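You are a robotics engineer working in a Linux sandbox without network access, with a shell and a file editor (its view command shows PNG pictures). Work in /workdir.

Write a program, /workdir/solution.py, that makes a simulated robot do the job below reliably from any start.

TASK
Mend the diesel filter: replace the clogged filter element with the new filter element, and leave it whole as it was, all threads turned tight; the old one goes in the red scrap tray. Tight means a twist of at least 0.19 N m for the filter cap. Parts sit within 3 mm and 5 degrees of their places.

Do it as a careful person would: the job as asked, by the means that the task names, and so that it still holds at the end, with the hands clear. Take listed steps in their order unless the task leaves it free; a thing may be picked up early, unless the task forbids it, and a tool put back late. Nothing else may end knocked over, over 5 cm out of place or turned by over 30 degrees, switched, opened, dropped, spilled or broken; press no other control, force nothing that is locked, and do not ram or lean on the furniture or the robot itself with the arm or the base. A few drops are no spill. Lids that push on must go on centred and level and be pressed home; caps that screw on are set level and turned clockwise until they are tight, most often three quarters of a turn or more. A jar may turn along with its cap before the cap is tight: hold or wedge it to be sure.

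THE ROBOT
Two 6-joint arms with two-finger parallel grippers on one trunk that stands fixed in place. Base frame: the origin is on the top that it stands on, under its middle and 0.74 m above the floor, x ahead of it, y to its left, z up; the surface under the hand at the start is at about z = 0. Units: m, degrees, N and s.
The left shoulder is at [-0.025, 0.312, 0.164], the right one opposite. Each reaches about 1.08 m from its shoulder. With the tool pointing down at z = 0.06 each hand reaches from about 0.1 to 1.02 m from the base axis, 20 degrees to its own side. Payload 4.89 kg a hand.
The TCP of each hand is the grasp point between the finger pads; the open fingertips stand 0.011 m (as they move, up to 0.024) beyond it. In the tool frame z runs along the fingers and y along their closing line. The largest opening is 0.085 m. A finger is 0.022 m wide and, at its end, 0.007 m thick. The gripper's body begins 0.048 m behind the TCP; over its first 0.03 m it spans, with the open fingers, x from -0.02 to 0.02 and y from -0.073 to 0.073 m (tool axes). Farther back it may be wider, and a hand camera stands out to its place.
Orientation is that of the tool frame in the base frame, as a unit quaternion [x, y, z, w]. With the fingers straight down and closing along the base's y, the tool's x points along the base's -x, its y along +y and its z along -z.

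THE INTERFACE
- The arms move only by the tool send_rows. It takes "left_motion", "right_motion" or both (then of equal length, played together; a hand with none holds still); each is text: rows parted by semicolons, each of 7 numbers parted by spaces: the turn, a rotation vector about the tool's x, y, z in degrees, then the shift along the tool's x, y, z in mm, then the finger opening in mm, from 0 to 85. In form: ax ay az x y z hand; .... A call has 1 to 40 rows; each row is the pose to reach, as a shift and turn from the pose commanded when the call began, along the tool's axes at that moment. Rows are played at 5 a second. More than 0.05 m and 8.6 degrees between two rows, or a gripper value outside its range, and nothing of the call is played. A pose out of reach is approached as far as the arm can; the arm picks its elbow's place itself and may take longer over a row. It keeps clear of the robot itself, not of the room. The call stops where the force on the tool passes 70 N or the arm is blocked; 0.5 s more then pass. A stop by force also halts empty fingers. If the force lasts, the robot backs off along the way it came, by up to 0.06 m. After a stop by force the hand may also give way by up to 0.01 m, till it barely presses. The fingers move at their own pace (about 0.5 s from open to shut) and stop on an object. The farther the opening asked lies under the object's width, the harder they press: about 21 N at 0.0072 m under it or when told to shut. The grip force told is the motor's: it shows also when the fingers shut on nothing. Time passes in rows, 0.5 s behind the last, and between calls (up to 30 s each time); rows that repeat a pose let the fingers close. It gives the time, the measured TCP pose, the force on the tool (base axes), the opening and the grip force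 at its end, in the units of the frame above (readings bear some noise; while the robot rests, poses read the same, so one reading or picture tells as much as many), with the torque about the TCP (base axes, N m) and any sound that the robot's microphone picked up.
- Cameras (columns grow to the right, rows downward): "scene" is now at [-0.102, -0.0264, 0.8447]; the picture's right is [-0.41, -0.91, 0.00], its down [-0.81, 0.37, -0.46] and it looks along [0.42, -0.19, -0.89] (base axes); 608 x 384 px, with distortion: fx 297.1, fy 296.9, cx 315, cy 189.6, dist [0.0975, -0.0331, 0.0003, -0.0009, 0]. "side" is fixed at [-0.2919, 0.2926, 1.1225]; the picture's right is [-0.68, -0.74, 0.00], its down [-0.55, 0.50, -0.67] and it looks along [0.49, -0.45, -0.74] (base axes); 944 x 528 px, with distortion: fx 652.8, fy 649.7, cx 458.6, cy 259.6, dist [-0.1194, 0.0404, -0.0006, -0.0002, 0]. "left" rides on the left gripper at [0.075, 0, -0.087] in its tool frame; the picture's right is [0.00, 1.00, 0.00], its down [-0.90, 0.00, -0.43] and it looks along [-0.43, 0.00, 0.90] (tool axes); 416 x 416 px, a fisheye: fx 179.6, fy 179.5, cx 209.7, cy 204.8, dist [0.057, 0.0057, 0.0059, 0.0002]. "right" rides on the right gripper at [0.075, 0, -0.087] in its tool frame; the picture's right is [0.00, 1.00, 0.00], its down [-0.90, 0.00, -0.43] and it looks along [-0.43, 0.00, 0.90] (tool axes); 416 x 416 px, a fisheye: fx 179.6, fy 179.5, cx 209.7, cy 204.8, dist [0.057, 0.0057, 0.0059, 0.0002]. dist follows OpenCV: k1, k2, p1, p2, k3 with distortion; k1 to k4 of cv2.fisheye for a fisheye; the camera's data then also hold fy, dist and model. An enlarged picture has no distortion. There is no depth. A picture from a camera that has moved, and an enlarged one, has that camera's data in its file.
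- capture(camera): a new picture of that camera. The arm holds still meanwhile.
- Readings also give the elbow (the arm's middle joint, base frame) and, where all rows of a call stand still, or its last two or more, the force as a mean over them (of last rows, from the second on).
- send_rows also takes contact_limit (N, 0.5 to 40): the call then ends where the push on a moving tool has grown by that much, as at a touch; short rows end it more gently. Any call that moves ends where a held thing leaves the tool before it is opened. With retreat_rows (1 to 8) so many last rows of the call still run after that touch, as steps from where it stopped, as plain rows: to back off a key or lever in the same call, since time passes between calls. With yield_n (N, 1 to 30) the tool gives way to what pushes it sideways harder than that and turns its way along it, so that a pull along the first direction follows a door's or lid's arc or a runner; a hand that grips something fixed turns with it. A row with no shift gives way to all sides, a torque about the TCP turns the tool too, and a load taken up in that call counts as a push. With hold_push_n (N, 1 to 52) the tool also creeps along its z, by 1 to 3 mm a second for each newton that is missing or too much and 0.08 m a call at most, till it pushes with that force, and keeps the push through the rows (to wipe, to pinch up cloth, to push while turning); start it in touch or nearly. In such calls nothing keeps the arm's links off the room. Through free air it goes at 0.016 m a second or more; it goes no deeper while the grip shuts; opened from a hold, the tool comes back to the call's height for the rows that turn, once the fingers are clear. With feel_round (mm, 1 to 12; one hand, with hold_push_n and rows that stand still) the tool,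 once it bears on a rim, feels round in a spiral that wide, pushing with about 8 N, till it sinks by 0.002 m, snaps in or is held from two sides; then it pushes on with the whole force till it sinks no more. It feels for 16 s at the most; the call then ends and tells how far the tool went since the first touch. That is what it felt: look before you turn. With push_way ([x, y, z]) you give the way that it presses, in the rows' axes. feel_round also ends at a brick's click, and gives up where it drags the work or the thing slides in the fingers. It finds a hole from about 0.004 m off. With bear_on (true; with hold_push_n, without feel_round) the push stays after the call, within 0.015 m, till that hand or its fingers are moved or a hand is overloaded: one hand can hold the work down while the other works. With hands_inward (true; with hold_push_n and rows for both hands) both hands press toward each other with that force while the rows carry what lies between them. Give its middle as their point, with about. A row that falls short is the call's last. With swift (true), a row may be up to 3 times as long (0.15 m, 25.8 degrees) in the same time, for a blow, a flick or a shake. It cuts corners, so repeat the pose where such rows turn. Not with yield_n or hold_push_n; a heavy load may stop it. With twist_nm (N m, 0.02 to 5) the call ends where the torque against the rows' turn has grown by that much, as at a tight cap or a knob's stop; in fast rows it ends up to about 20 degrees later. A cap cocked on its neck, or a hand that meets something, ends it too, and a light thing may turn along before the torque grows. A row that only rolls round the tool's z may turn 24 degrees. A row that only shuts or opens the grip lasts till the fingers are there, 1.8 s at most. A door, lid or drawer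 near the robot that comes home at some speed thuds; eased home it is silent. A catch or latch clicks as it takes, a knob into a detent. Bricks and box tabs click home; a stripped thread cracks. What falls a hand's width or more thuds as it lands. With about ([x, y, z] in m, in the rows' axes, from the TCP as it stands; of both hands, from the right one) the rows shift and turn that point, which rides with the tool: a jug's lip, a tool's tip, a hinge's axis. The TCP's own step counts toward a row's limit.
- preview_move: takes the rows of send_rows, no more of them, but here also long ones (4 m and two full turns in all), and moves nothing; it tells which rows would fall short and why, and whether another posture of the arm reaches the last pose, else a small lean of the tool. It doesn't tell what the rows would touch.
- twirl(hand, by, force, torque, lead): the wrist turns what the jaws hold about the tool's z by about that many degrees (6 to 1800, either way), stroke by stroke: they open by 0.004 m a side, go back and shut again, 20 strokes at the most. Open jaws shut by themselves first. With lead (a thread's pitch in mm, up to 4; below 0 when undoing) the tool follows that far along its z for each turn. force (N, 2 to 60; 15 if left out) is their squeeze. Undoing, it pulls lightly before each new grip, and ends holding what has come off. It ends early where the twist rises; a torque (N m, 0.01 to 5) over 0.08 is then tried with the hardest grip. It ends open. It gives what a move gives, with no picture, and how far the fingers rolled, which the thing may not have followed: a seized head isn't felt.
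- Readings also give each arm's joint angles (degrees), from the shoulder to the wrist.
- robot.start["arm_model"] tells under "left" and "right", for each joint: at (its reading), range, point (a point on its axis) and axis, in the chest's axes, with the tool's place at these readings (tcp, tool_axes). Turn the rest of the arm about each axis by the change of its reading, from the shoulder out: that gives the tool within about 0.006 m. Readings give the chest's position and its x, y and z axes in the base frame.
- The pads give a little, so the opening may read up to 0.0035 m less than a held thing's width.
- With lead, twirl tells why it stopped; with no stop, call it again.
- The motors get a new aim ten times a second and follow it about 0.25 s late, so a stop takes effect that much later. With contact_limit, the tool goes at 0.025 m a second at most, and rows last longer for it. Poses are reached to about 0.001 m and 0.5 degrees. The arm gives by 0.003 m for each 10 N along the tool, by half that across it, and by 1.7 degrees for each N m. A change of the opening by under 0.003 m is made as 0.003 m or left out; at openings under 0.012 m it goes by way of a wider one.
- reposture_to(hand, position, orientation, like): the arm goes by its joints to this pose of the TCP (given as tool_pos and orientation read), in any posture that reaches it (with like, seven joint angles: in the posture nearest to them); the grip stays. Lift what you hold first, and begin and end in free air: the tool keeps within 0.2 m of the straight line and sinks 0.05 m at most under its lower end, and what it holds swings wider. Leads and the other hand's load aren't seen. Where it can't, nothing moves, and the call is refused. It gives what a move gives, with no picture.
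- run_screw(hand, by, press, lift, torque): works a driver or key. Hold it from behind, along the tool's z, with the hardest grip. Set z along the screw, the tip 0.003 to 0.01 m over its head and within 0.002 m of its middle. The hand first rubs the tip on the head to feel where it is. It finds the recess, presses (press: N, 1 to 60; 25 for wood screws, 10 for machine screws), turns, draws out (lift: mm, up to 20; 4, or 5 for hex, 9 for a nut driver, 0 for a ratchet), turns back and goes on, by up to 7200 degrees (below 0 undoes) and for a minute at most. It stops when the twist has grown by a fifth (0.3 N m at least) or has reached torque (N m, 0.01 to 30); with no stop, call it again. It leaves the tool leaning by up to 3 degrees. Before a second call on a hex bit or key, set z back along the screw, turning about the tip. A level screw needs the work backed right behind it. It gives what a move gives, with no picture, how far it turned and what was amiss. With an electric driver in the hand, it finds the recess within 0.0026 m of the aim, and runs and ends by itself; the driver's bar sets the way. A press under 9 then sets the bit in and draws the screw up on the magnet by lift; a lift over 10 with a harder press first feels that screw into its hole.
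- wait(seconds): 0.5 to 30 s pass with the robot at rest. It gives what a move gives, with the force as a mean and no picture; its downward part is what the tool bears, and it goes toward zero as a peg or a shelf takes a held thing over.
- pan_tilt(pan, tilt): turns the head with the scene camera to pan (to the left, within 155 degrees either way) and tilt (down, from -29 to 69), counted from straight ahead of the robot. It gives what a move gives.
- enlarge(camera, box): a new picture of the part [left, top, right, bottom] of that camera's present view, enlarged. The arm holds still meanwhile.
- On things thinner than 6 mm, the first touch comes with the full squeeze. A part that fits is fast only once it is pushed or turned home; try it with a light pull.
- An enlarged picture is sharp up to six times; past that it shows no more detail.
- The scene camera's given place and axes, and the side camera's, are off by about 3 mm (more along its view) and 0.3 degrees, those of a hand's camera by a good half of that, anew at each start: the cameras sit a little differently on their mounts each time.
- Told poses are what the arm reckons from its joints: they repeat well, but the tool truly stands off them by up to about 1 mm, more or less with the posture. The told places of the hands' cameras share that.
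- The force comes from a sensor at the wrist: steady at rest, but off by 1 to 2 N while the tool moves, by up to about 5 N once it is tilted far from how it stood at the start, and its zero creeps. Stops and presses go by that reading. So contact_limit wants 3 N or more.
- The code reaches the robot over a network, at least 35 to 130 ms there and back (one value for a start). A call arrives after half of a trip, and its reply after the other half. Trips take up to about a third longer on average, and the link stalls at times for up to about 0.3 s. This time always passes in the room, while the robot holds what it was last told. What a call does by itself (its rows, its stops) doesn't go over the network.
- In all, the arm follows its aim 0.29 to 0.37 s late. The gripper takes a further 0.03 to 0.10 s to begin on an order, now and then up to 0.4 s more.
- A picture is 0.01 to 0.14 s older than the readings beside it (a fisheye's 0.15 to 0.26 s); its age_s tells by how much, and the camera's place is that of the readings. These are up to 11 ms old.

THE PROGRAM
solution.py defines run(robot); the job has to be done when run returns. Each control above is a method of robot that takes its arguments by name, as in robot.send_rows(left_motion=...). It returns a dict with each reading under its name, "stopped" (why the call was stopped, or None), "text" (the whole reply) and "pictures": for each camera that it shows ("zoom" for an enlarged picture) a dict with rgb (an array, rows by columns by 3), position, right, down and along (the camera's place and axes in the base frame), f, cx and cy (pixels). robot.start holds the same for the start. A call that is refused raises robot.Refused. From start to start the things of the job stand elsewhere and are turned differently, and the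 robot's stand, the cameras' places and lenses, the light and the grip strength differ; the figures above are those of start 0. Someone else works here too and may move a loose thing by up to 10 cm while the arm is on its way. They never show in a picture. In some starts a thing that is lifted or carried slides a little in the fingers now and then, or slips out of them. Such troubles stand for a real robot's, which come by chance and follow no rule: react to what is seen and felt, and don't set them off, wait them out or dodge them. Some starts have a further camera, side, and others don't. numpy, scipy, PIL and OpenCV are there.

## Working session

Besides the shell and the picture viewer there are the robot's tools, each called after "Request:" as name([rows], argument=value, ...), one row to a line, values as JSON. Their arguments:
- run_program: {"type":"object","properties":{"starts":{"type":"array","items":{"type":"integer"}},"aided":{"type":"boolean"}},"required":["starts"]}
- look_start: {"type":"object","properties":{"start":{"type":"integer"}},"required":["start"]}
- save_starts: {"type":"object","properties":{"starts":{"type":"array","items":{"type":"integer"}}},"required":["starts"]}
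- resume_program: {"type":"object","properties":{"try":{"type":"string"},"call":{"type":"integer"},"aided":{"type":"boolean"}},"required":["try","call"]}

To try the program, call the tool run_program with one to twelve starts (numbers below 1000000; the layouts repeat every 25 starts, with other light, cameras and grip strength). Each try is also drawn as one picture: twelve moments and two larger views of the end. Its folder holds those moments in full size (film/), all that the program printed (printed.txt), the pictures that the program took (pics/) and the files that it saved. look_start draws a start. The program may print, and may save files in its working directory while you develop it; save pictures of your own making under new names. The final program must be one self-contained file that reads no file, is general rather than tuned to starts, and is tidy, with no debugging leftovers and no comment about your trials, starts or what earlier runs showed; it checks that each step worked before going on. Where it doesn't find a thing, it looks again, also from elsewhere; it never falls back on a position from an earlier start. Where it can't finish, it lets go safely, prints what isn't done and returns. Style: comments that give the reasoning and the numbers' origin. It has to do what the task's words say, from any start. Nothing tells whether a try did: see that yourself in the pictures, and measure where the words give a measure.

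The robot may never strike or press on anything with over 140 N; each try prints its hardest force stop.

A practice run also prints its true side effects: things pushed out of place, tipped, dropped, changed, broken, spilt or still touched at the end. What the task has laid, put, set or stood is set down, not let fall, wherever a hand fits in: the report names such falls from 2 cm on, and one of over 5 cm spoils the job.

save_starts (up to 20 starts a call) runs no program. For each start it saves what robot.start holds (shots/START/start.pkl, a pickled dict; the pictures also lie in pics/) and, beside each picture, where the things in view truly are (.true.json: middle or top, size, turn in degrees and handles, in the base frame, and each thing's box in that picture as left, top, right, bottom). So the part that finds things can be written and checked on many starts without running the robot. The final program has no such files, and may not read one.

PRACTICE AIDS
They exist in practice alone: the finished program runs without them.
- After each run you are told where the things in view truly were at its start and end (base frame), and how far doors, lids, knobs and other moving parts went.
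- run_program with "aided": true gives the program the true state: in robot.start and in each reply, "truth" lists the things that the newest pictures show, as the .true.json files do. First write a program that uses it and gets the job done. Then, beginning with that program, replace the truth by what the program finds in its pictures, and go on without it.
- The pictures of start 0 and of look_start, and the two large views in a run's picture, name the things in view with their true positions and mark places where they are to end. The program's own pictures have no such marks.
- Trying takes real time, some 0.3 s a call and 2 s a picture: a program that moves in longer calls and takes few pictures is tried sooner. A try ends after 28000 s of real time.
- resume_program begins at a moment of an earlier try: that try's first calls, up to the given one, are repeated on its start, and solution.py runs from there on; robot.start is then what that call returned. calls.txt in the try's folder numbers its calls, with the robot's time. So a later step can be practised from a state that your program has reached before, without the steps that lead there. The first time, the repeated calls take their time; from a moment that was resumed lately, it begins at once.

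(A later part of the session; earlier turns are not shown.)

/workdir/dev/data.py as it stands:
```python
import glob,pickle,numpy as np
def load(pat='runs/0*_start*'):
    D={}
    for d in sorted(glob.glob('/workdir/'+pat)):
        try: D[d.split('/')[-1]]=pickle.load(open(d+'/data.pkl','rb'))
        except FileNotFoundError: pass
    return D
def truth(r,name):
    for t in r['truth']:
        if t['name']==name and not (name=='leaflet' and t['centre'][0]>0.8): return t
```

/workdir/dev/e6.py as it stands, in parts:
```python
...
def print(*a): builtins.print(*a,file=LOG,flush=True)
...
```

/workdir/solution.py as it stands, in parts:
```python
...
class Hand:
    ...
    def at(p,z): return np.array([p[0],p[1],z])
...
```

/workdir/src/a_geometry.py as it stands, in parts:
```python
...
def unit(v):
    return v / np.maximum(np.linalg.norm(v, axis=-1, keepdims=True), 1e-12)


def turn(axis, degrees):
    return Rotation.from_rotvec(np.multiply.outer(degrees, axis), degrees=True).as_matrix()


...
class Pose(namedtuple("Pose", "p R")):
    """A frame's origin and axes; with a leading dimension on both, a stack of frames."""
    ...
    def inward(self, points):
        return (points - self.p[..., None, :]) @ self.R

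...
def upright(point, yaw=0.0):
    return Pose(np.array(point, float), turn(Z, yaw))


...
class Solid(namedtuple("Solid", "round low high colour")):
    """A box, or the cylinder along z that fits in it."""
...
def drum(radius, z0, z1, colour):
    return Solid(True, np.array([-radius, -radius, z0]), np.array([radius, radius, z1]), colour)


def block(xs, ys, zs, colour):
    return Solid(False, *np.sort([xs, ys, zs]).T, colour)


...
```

View /workdir/view/a.png

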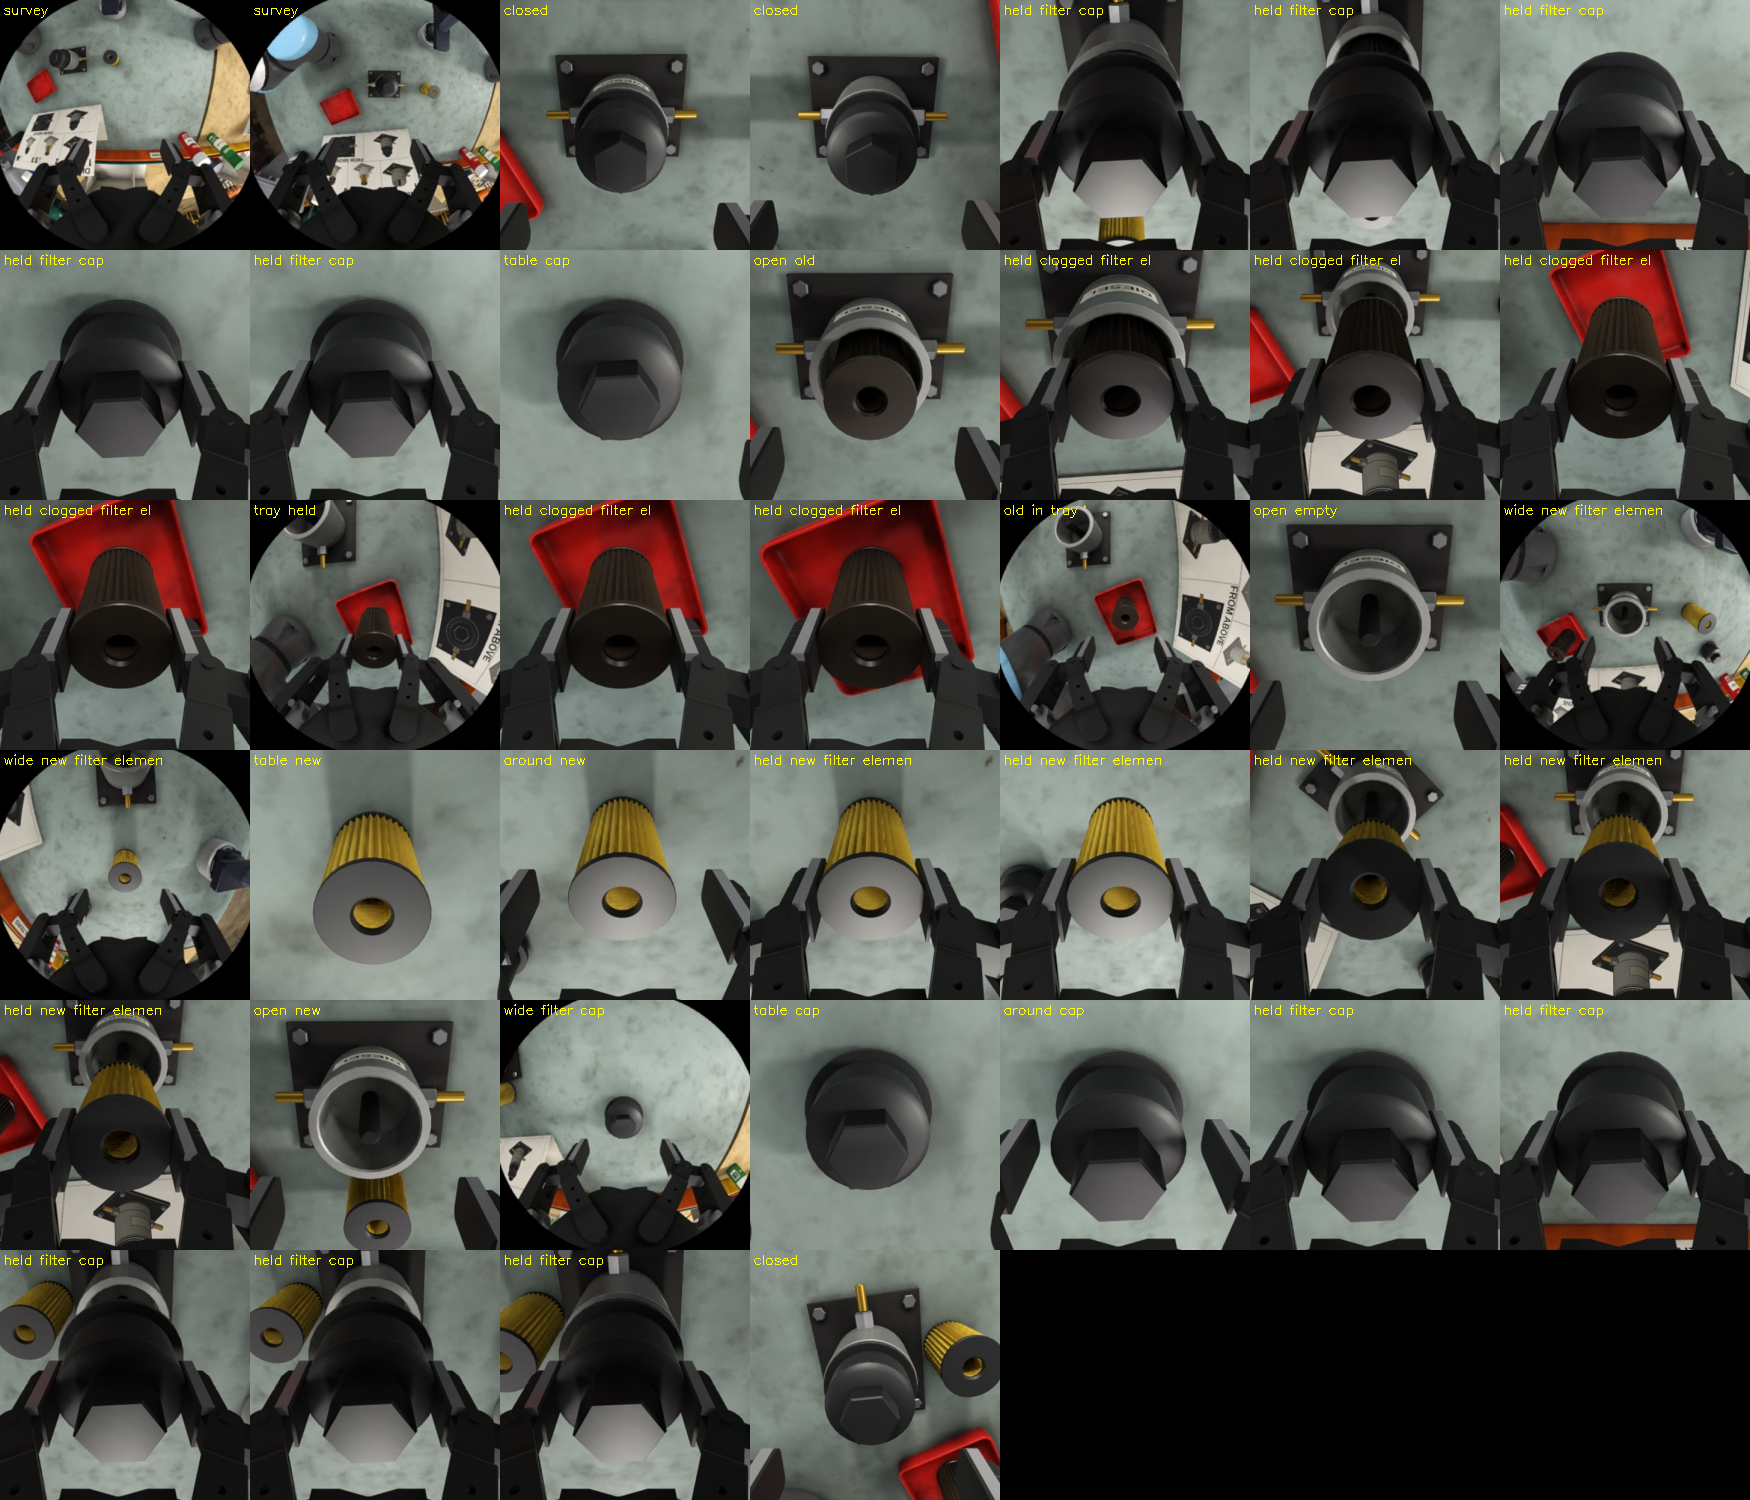

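```bash
cd /workdir && python3 - <<'E'
import pickle,numpy as np
s=pickle.load(open('shots/0/start.pkl','rb'))
import pprint; pprint.pprint(s['arm_model']['left'],width=200); print(s['arm_model']['right']['joints'][0] if 'joints' in s['arm_model']['right'] else s['arm_model']['right']); print(list(s))
for k in range(20):
    s=pickle.load(open(f'shots/{k}/start.pkl','rb')); print(k,s['left_tool_pos'],s['left_orientation'],s['right_tool_pos'],s['chest position'],s['pictures']['scene']['position'])
import sys; sys.path.insert(0,'dev')
from data import *; import cv2
D=load()
ims=[]
for k in ['011_start30','011_start19','010_start7']:
    ims.append(np.vstack([cv2.resize(r['pic']['rgb'][...,::-1],None,fx=1.4,fy=1.4,interpolation=cv2.INTER_CUBIC) for r in [D[k][1]]+[r for r in D[k] if r['tag'].startswith('wide new')][1:2]]))
cv2.imwrite('view/a.png',np.hstack(ims))
E
```

```text
{'at': [38.28, 4.4, 0.0, 81.68, 86.14, 89.99, 38.26],
 'axis': [[0.0, 0.0, -1.0], [0.6195, 0.785, 0.0], [0.0, 0.0, 0.0], [0.6195, 0.785, 0.0], [-0.6195, -0.785, 0.0], [0.785, -0.6195, 0.0009], [-0.0006, 0.0007, 1.0]],
 'point': [[0.06, 0.42, 0.0], [-0.0255, 0.3117, 0.0], [-0.0255, 0.3117, 0.0], [0.0813, 0.3943, 0.4238], [0.3883, 0.152, 0.4505], [0.3096, 0.0523, 0.4505], [0.3882, -0.0097, 0.3506]],
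 'range': [[-170.0, 170.0], [-95.0, 112.0], [0.0, 0.0], [2.0, 164.0], [-66.0, 273.0], [-170.0, 170.0], [-175.0, 175.0]],
 'slides': [False, False, False, False, False, False, False],
 'tcp': [0.3883, -0.0098, 0.2086],
 'tool_axes': [[-1.0, 0.0003, -0.0006], [0.0003, 1.0, -0.0007], [0.0006, -0.0007, -1.0]]}
{'at': [-45.31, -13.8, 0.0, 104.01, 90.32, 89.84, -45.38], 'range': [[-170.0, 170.0], [-95.0, 112.0], [0.0, 0.0], [2.0, 164.0], [-66.0, 273.0], [-170.0, 170.0], [-175.0, 175.0]], 'point': [[0.06, -0.42, 0.0], [0.1581, -0.323, 0.0], [0.1581, -0.323, 0.0], [-0.0063, -0.343, 0.4128], [0.2693, -0.6217, 0.4113], [0.3596, -0.5324, 0.4113], [0.4303, -0.6034, 0.3115]], 'axis': [[0.0, 0.0, 1.0], [0.711, 0.7032, 0.0], [0.0, 0.0, 0.0], [0.711, 0.7032, 0.0], [-0.711, -0.7032, 0.0], [-0.7032, 0.711, -0.0019], [0.0033, 0.0006, -1.0]], 'slides': [False, False, False, False, False, False, False], 'tcp': [0.4307, -0.6033, 0.1695], 'tool_axes': [[-1.0, -0.0011, -0.0033], [-0.0011, 1.0, 0.0006], [0.0033, 0.0006, -1.0]]}
['stopped', 'text', 'clock', 'left_tool_pos', 'left_orientation', 'left_force', 'left_moment', 'left_gripper_width', 'left_grasp_force', 'left_joint angles', 'left_elbow', 'right_tool_pos', 'right_orientation', 'right_force', 'right_moment', 'right_gripper_width', 'right_grasp_force', 'right_joint angles', 'right_elbow', 'chest position', 'chest axes', 'head pan, tilt', 'pictures', 'arm_model']
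0 [0.3884, -0.0097, 0.3723] [0.0, 1.0, 0.0, 0.0] [0.4308, -0.6034, 0.3335] [0.0003, -0.0002, 0.1641] [-0.102  -0.0264  0.8447]
1 [0.5574, 0.065, 0.35] [0.0, 1.0, 0.0, 0.0] [0.5192, -0.4008, 0.3029] [0.0001, -0.0001, 0.164] [-0.0978 -0.0163  0.8453]
2 [0.4721, -0.0475, 0.2972] [0.0, 1.0, 0.0, 0.0] [0.4352, -0.5037, 0.2825] [0.0001, 0.0001, 0.164] [-0.1064 -0.0329  0.8439]
3 [0.5608, -0.0124, 0.3431] [0.0, 1.0, 0.0, 0.0] [0.5086, -0.5295, 0.375] [0.0001, 0.0, 0.1639] [-0.1018 -0.0293  0.846 ]
4 [0.3836, -0.0614, 0.3513] [0.0, 1.0, 0.0, 0.0] [0.3707, -0.4697, 0.3065] [-0.0002, 0.0001, 0.1641] [-0.0987 -0.0157  0.8443]
5 [0.4735, -0.0391, 0.2868] [0.0, 1.0, -0.001, 0.001] [0.4022, -0.5233, 0.3293] [-0.0001, 0.0001, 0.164] [-0.1234 -0.0424  0.8382]
6 [0.3858, -0.0446, 0.3686] [0.0, 1.0, 0.0, 0.0] [0.4269, -0.5392, 0.348] [0.0001, -0.0, 0.1641] [-0.1279 -0.0472  0.8391]
7 [0.5605, -0.0202, 0.3454] [0.0, 1.0, 0.0, 0.0] [0.3661, -0.4707, 0.3391] [-0.0001, 0.0001, 0.1639] [-0.1046 -0.0294  0.8438]
8 [0.4655, -0.0922, 0.3021] [-0.001, 1.0, 0.0, 0.0] [0.542, -0.5917, 0.3468] [-0.0002, -0.0001, 0.164] [-0.1127 -0.0418  0.8442]
9 [0.3862, -0.0394, 0.3241] [0.0, 1.0, -0.001, 0.0] [0.3917, -0.565, 0.3194] [0.0001, 0.0001, 0.1641] [-0.0902 -0.0269  0.857 ]
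10 [0.5487, 0.1163, 0.3277] [0.0, 1.0, 0.0, 0.0] [0.5009, -0.2528, 0.3674] [-0.0, -0.0, 0.1641] [-0.095  -0.0053  0.8461]
11 [0.3829, -0.0644, 0.3312] [0.0, 1.0, 0.0, 0.0] [0.4576, -0.4873, 0.2966] [0.0, -0.0001, 0.1641] [-0.1033 -0.0369  0.8486]
12 [0.3854, -0.0507, 0.2948] [0.001, 1.0, -0.001, 0.001] [0.5008, -0.5949, 0.2957] [-0.0002, -0.0, 0.1639] [-0.1041 -0.0264  0.8429]
13 [0.3889, -0.007, 0.3748] [0.0, 1.0, -0.001, 0.001] [0.3349, -0.4952, 0.3042] [-0.0001, -0.0, 0.1641] [-0.1098 -0.0333  0.8416]
14 [0.3851, -0.0496, 0.3787] [0.0, 1.0, 0.0, 0.0] [0.5224, -0.544, 0.2969] [-0.0001, -0.0001, 0.164] [-0.1021 -0.0139  0.8411]
15 [0.6051, 0.0638, 0.294] [0.0, 1.0, 0.0, 0.0] [0.5628, -0.4049, 0.3434] [0.0, -0.0001, 0.164] [-9.800e-02 -6.000e-04  8.431e-01]
16 [0.3866, -0.0376, 0.3538] [0.0, 1.0, 0.0, 0.0] [0.3776, -0.5338, 0.2866] [0.0001, 0.0001, 0.164] [-0.1283 -0.0552  0.8446]
17 [0.3863, -0.0469, 0.3236] [-0.001, 1.0, 0.0, 0.0] [0.414, -0.5517, 0.3552] [0.0001, 0.0001, 0.1639] [-0.1204 -0.0608  0.8542]
18 [0.5606, -0.0234, 0.3053] [0.0, 1.0, 0.0, 0.0] [0.5503, -0.5819, 0.3322] [0.0002, -0.0, 0.1639] [-0.1175 -0.0523  0.8484]
19 [0.386, -0.039, 0.3349] [-0.001, 1.0, 0.0, -0.002] [0.4337, -0.5421, 0.3861] [0.0, -0.0001, 0.164] [-0.1082 -0.0422  0.8477]
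```

View /workdir/view/a.png

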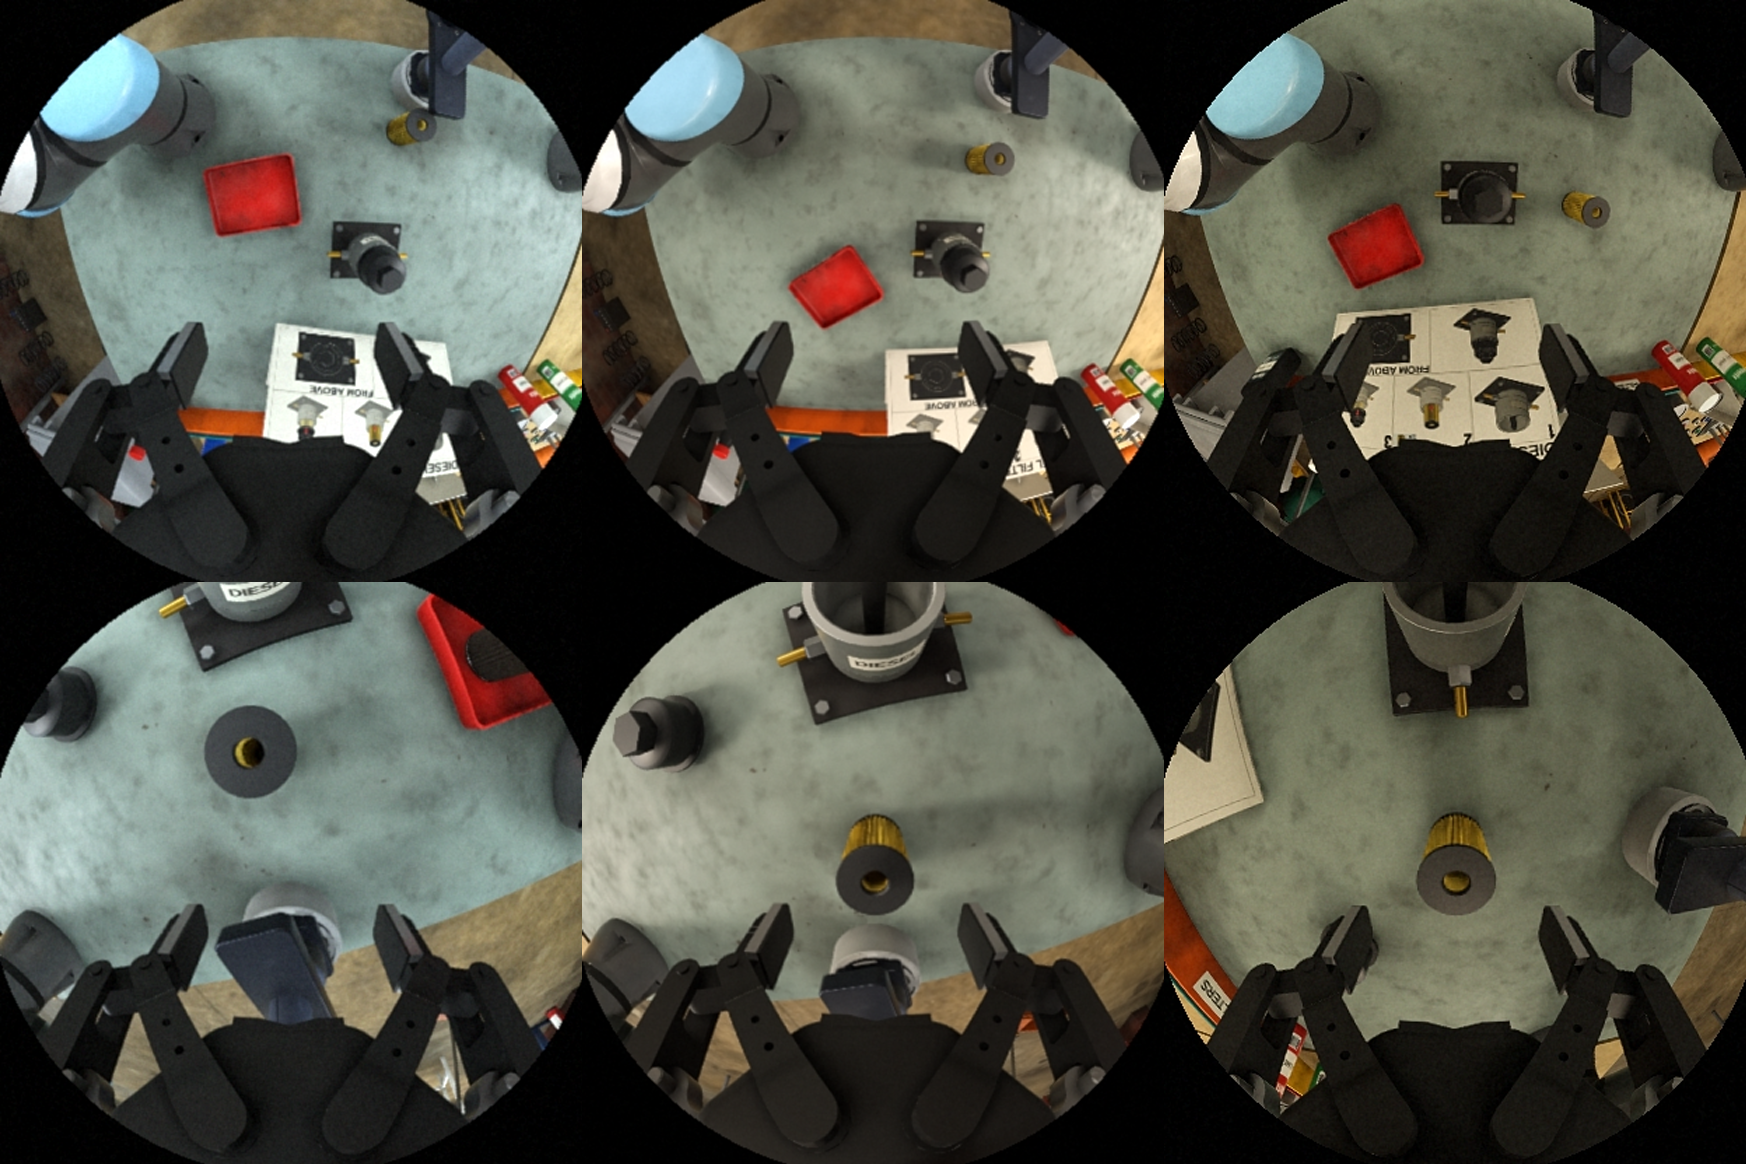

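```bash
cd /workdir && cat > dev/tri.py <<'E'
import sys; sys.path.insert(0,'/workdir/dev')
from data import *; import cv2
np.set_printoptions(precision=4,suppress=True,linewidth=160)
def ray(p,u):
    K=np.array([[p['f'],0,p['cx']],[0,p.get('fy',p['f']),p['cy']],[0,0,1]]); u=np.array(u,float).reshape(1,1,2)
    q=(cv2.fisheye.undistortPoints(u,K,np.array(p['dist'])) if p.get('model')=='fisheye' else cv2.undistortPoints(u,K,np.array(p.get('dist',np.zeros(4))))).ravel()
    d=q[0]*p['right']+q[1]*p['down']+p['along']; return np.array(p['position']),d/np.linalg.norm(d)
def tri(*obs):
    A=0;b=0
    for p,u in obs:
        o,d=ray(p,u); M=np.eye(3)-np.outer(d,d); A=A+M; b=b+M@o
    return np.linalg.solve(A,b)
E
python3 - <<'E'
import sys; sys.path.insert(0,'dev')
from tri import *
D=load(); k='011_start30'
a=D[k][1]['pic']; b=[r for r in D[k] if r['tag'].startswith('wide new')][1]['pic']
print(tri((a,np.array([428,112])/1.4),(b,np.array([298,911-582])/1.4)), tri((a,np.array([466,115])/1.4),(b,np.array([217,927-582])/1.4)))
ims=[]
for k in range(20):
    s=pickle.load(open(f'shots/{k}/start.pkl','rb'))
    if 'side' in s['pictures']: print(k,s['pictures']['side']['position']); ims.append(cv2.resize(s['pictures']['side']['rgb'][...,::-1],(800,450)))
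cv2.imwrite('view/a.png',np.vstack([np.hstack(ims[i:i+2]) for i in (0,2,4)]))
E
```

```text
[ 0.0713 -0.0297  0.09  ] [0.0563 0.0497 0.0629]
0 [-0.2919  0.2926  1.1225]
1 [ 0.8749 -0.2122  0.7904]
2 [ 0.1035 -0.8802  0.6897]
3 [-0.1572  0.3328  0.6259]
4 [ 0.1204 -0.8671  0.6595]
5 [ 0.9567 -0.5876  1.1643]
6 [-0.62    0.5829  1.2142]
7 [-0.4315  0.5375  0.8003]
8 [-0.1995  0.1735  0.7636]
9 [-0.3278  0.342   0.9813]
10 [ 0.044  -0.6631  0.6773]
11 [-0.0634  0.192   0.7319]
12 [0.0165 0.1823 0.9398]
13 [-0.1498  0.2508  0.8409]
14 [-0.0722  1.1286  0.9999]
15 [ 1.2421 -0.318   1.5059]
16 [-0.2431  0.2147  0.6794]
17 [ 0.346  -0.9624  0.6672]
18 [-0.101   0.317   0.8221]
19 [ 0.7381 -0.6781  0.8334]
```

View /workdir/view/a.png

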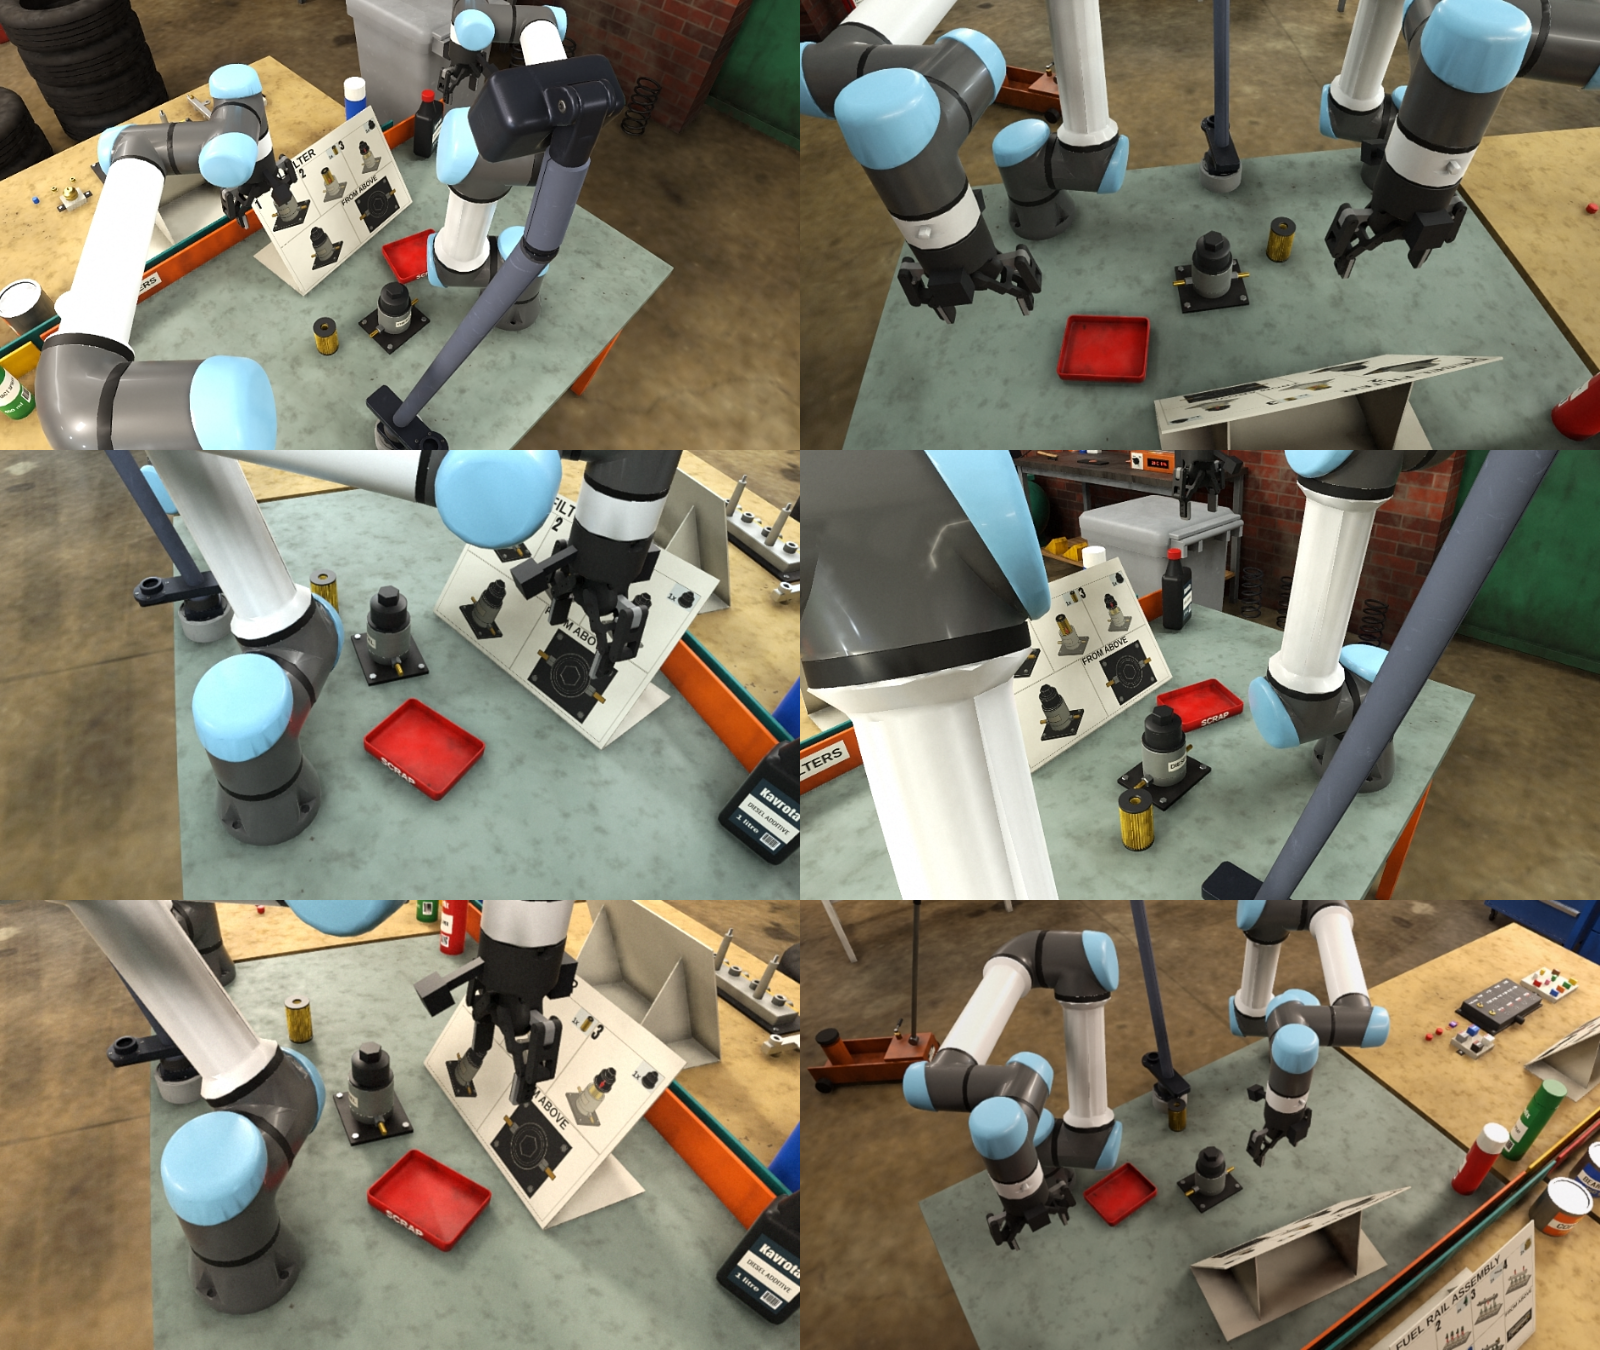

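```bash
cd /workdir && cat > src/b_things.py <<'E'


# ---------------------------------------------------------------------------------------------
# The things, each in a frame at the middle of its foot. Their sizes are measured in enlarged
# pictures; the two gripped diameters are also what the fingers read.
# ---------------------------------------------------------------------------------------------

ELEMENT_RADIUS, ELEMENT_HEIGHT = 0.025, 0.085
DOME_RADIUS = 0.031
RIM_Z = 0.085            # the housing's mouth
ELEMENT_SEAT_Z = 0.030   # foot of a seated element
CAP_SEAT_Z = 0.077       # foot of the cap when screwed home
TRAY_FLOOR_Z = 0.004
TRAY_INSIDE = np.array([0.07, 0.055])   # half sizes


class Thing:
    """A shape (solids), its sharp circular edges (rims: radius, height), the ways it can rest
    on the bench, the usual ones first, and where it was last seen (pose)."""

    def __init__(self, name, solids, rims=(), rests=(), pose=None):
        self.name, self.solids, self.rims, self.rests, self.pose = name, solids, rims, rests, pose
        low, high = np.min([s.low for s in solids], 0), np.max([s.high for s in solids], 0)
        self.middle = (low + high) / 2
        self.radius = np.linalg.norm(np.sort(high - low)[1:]) / 2

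    def centre(self, pose=None):
        pose = pose or self.pose
        return pose.p + pose.R @ self.middle

    def cast(self, pose, origin, rays):
        return cast(self.solids, pose.inward(origin[None]), rays @ pose.R)

    def distance(self, points):
        local = self.pose.inward(points)
        return np.min([solid.distance(local) for solid in self.solids], 0)


def resting(yaws=(0,), tilt=0.0, foot=(0, 0, 0)):
    return [upright([0, 0, 0], yaw) @ Pose(np.array(foot, float), turn(Y, tilt)) for yaw in yaws]


def make_element(name, pleats):
    r, h, disc = ELEMENT_RADIUS, ELEMENT_HEIGHT, 0.003
    return Thing(name,
                 [drum(r, 0, disc, BLACK), drum(r, disc, h - disc, pleats), drum(r, h - disc, h, BLACK)],
                 rims=[(r, 0), (r, h), (0.0095, h)],
                 rests=[resting(), resting(range(0, 180, 30), 90, (-h / 2, 0, r))])


def make_cap():
    thread, flange = drum(DOME_RADIUS, 0, 0.008, BLACK), drum(0.0368, 0.008, 0.012, BLACK)
    dome, hexagon = drum(DOME_RADIUS, 0.012, 0.0455, BLACK), drum(0.0175, 0.0455, 0.067, BLACK)
    return Thing("filter cap", [thread, flange, dome, hexagon],
                 rims=[(0.0368, 0.008), (DOME_RADIUS, 0.0455)], rests=[resting()])


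def make_housing():
    plate = block((-0.055, 0.055), (-0.065, 0.065), (0, 0.008), BLACK)
    pipes = block((-0.005, 0.005), (-0.073, 0.073), (0.023, 0.033), OTHER)
    bowl, standpipe = drum(0.038, 0.008, RIM_Z, OTHER), drum(0.007, RIM_Z, 0.106, OTHER)
    return Thing("filter housing", [plate, pipes, bowl, standpipe], rests=[resting((0, 45, 90, 135))])


def make_tray():
    (x, y), wall, height = TRAY_INSIDE, 0.004, 0.025
    solids = [block((-x, x), (-y, y), (0, TRAY_FLOOR_Z), RED)]
    for s in (-1, 1):
        solids.append(block((s * x, s * (x + wall)), (-y, y), (0, height), RED))
        solids.append(block((-x, x), (s * y, s * (y + wall)), (0, height), RED))
    return Thing("scrap tray", solids, rests=[resting((0, 45, 90, 135))])


def make_leaflet():
    """An A3 card that leans back by 28 degrees; only an obstacle."""
    return Thing("leaflet", [block((0, 0.004), (-0.21, 0.21), (0, 0.297), PAPER)],
                 rests=[resting(range(-45, 46, 15), 28)])


def make_trunk():
    """The robot's own parts near the work: the camera mast, its foot, and the arms' bases."""
    solids = [drum(0.048, 0, 0.08, OTHER), block((-0.1, 0.063), (-0.03, 0.03), (0.08, 0.11), OTHER),
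              block((-0.15, 0.02), (-0.025, 0.025), (0.11, 0.8), OTHER)]
    for y in (-0.42, 0.42):
        solids.append(Solid(True, np.array([-0.02, y - 0.08, 0]), np.array([0.14, y + 0.08, 0.24]), OTHER))
    return Thing("robot", solids, pose=upright([0, 0, 0]))


def make_gripper(pose, width):
    """What the gripper hides from its own camera, in the tool frame."""
    solids = [block((-0.025, 0.025), (-0.075, 0.075), (-0.13, -0.047), OTHER)]
    tip = 0.024 - 0.012 * (width / 0.085) ** 3   # the fingers reach farther as they shut
    for s in (-1, 1):
        inner = s * (width / 2 - 0.001)
        solids.append(block((-0.012, 0.012), (inner, inner + s * 0.015), (tip - 0.045, tip), OTHER))
        solids.append(block((-0.02, 0.02), (inner, s * 0.075), (-0.05, tip - 0.038), OTHER))
    return Thing("gripper", solids, pose=pose)
E
cat > src/c_vision.py <<'E'


# ---------------------------------------------------------------------------------------------
# Seeing. A guess at a thing's pose is judged by drawing it into the picture: by colours in the
# wide picture, which finds it, and by edges in an enlarged one, which measures it.
# ---------------------------------------------------------------------------------------------

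FISHEYE_FIELD = 1.1   # rad from the optical axis; outside lies the black border


class View:
    """One picture with its camera; things are the known ones that may show in it."""

    def __init__(self, picture, shift, things):
        self.picture, self.things = picture, things
        self.origin = np.array(picture["position"]) + shift
        self.axes = np.stack([picture[axis] for axis in ("right", "down", "along")], 1)
        self.rgb = picture["rgb"].astype(np.float32)

    def pixels(self, rays):
        """Column, row and whether it is in the picture, for directions from the camera."""
        camera = self.picture
        x, y, z = np.moveaxis(rays @ self.axes, -1, 0)
        off = np.hypot(x, y) + 1e-12
        angle = np.arctan2(off, z)
        if camera.get("model") == "fisheye":
            scale = angle * np.polyval([*camera["dist"][::-1], 1], angle ** 2) / off
        else:
            scale = 1 / np.maximum(z, 1e-6)
        u = camera["cx"] + camera["f"] * scale * x
        v = camera["cy"] + camera.get("fy", camera["f"]) * scale * y
        rows, columns = self.rgb.shape[:2]
        inside = (angle < FISHEYE_FIELD) & (u > 1) & (u < columns - 2) & (v > 1) & (v < rows - 2)
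        return np.where(inside, u, 0), np.where(inside, v, 0), inside

    def backdrop(self, rays, without):
        """Depth and colour that the known things give along the rays."""
        depth, colour = cast([], self.origin, rays)
        for thing in self.things:
            if thing.pose and thing is not without:
                its_depth, its_colour = thing.cast(thing.pose, self.origin, rays)
                colour = np.where(its_depth < depth, its_colour, colour)
                depth = np.minimum(depth, its_depth)
        return depth, colour
E
cat > dev/build.py <<'E'
import glob,sys
src=''.join(open(f).read() for f in sorted(glob.glob('/workdir/src/*.py')))
open('/workdir/dev/sol.py','w').write(src)
if len(sys.argv)>1:
    extra=''.join(open(f).read() for f in sys.argv[1:] if f!='final')
    open('/workdir/solution.py','w').write(src+extra)
E
cat > dev/world.py <<'E'
import sys,os; sys.path.insert(0,'/workdir/dev'); os.system('python3 /workdir/dev/build.py')
from sol import *; from data import *
import sol, time
np.set_printoptions(precision=4,suppress=True,linewidth=160)
def tool(r): return Pose(np.array(r['pos']),Rotation.from_quat(r['quat']).as_matrix())
def allrays(p):
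    H,W=p['rgb'].shape[:2]; u=np.stack(np.meshgrid(np.arange(W),np.arange(H)),-1).astype(float)
    K=np.array([[p['f'],0,p['cx']],[0,p.get('fy',p['f']),p['cy']],[0,0,1]])
    q=(cv2.fisheye.undistortPoints(u.reshape(1,-1,2),K,np.array(p['dist'])) if p.get('model')=='fisheye' else cv2.undistortPoints(u.reshape(1,-1,2),K,np.zeros(4))).reshape(H,W,2)
    q=np.clip(q,-50,50)
    return unit(q[...,:1]*p['right']+q[...,1:]*p['down']+p['along'])
def world(recs,i):
    """things with their true poses at record i"""
    T={}
    for r in recs[::-1]+recs[:i+1]:
        for t in r['truth']:
            if t['name']=='leaflet' and t['centre'][0]>0.8: continue
            T[t['name']]=t
    W=dict(cap=make_cap(),old=make_element('old',BLACK),new=make_element('new',YELLOW),housing=make_housing(),tray=make_tray(),leaflet=make_leaflet(),trunk=make_trunk())
    for k,n in dict(cap='filter cap',old='clogged filter element',new='new filter element').items():
        t=T[n]; W[k].pose=upright(at(t['centre'],t['centre'][2]-W[k].middle[2]-0.0002)); W[k].tilt=t['tilt']
    c=next(truth(r,'filter cap') for r in recs if truth(r,'filter cap'))
    W['housing'].pose=upright(at(c['centre'],0))
    t=T['red scrap tray']; W['tray'].pose=upright(at(t['top'],0),t['yaw'])
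    t=T['leaflet']; W['leaflet'].pose=upright(at(t['centre'],0),t['yaw']+90)@Pose(np.array([-0.0965,0,0]),turn(Y,28))
    W['grip']=make_gripper(tool(recs[i]),recs[i]['width'])
    return W
def outline(view,sc=1.4):
    d,c=view.backdrop(allrays(view.picture),None)
    lab=np.where(np.isfinite(d),d,2)
    e=(np.abs(np.diff(lab,axis=0,append=0))>0.01)|(np.abs(np.diff(lab,axis=1,append=0))>0.01)|(np.diff(c,axis=0,append=0)!=0)|(np.diff(c,axis=1,append=0)!=0)
    im=(255*(view.picture['rgb'][...,::-1]/255.)**0.75).astype(np.uint8); im=cv2.resize(im,None,fx=sc,fy=sc,interpolation=cv2.INTER_CUBIC)
    v,u=np.nonzero(e[:-1,:-1]); im[((v+1)*sc).astype(int),((u+1)*sc).astype(int)]=(255,0,255)
    return im
def sheet(ims,cols,f='a'):
    while len(ims)%cols: ims.append(ims[0]*0)
    cv2.imwrite(f'/workdir/view/{f}.png',np.vstack([np.hstack(ims[i:i+cols]) for i in range(0,len(ims),cols)]))
E
python3 - <<'E'
import sys; sys.path.insert(0,'dev')
from world import *
D=load(); recs=D['011_start19']; ims=[]
for i in (1,21,19,6,25,17):
    W=world(recs,i); ims.append(outline(View(recs[i]['pic'],0,list(W.values()))))
sheet(ims,3)
E
```

```text
(no output)
```

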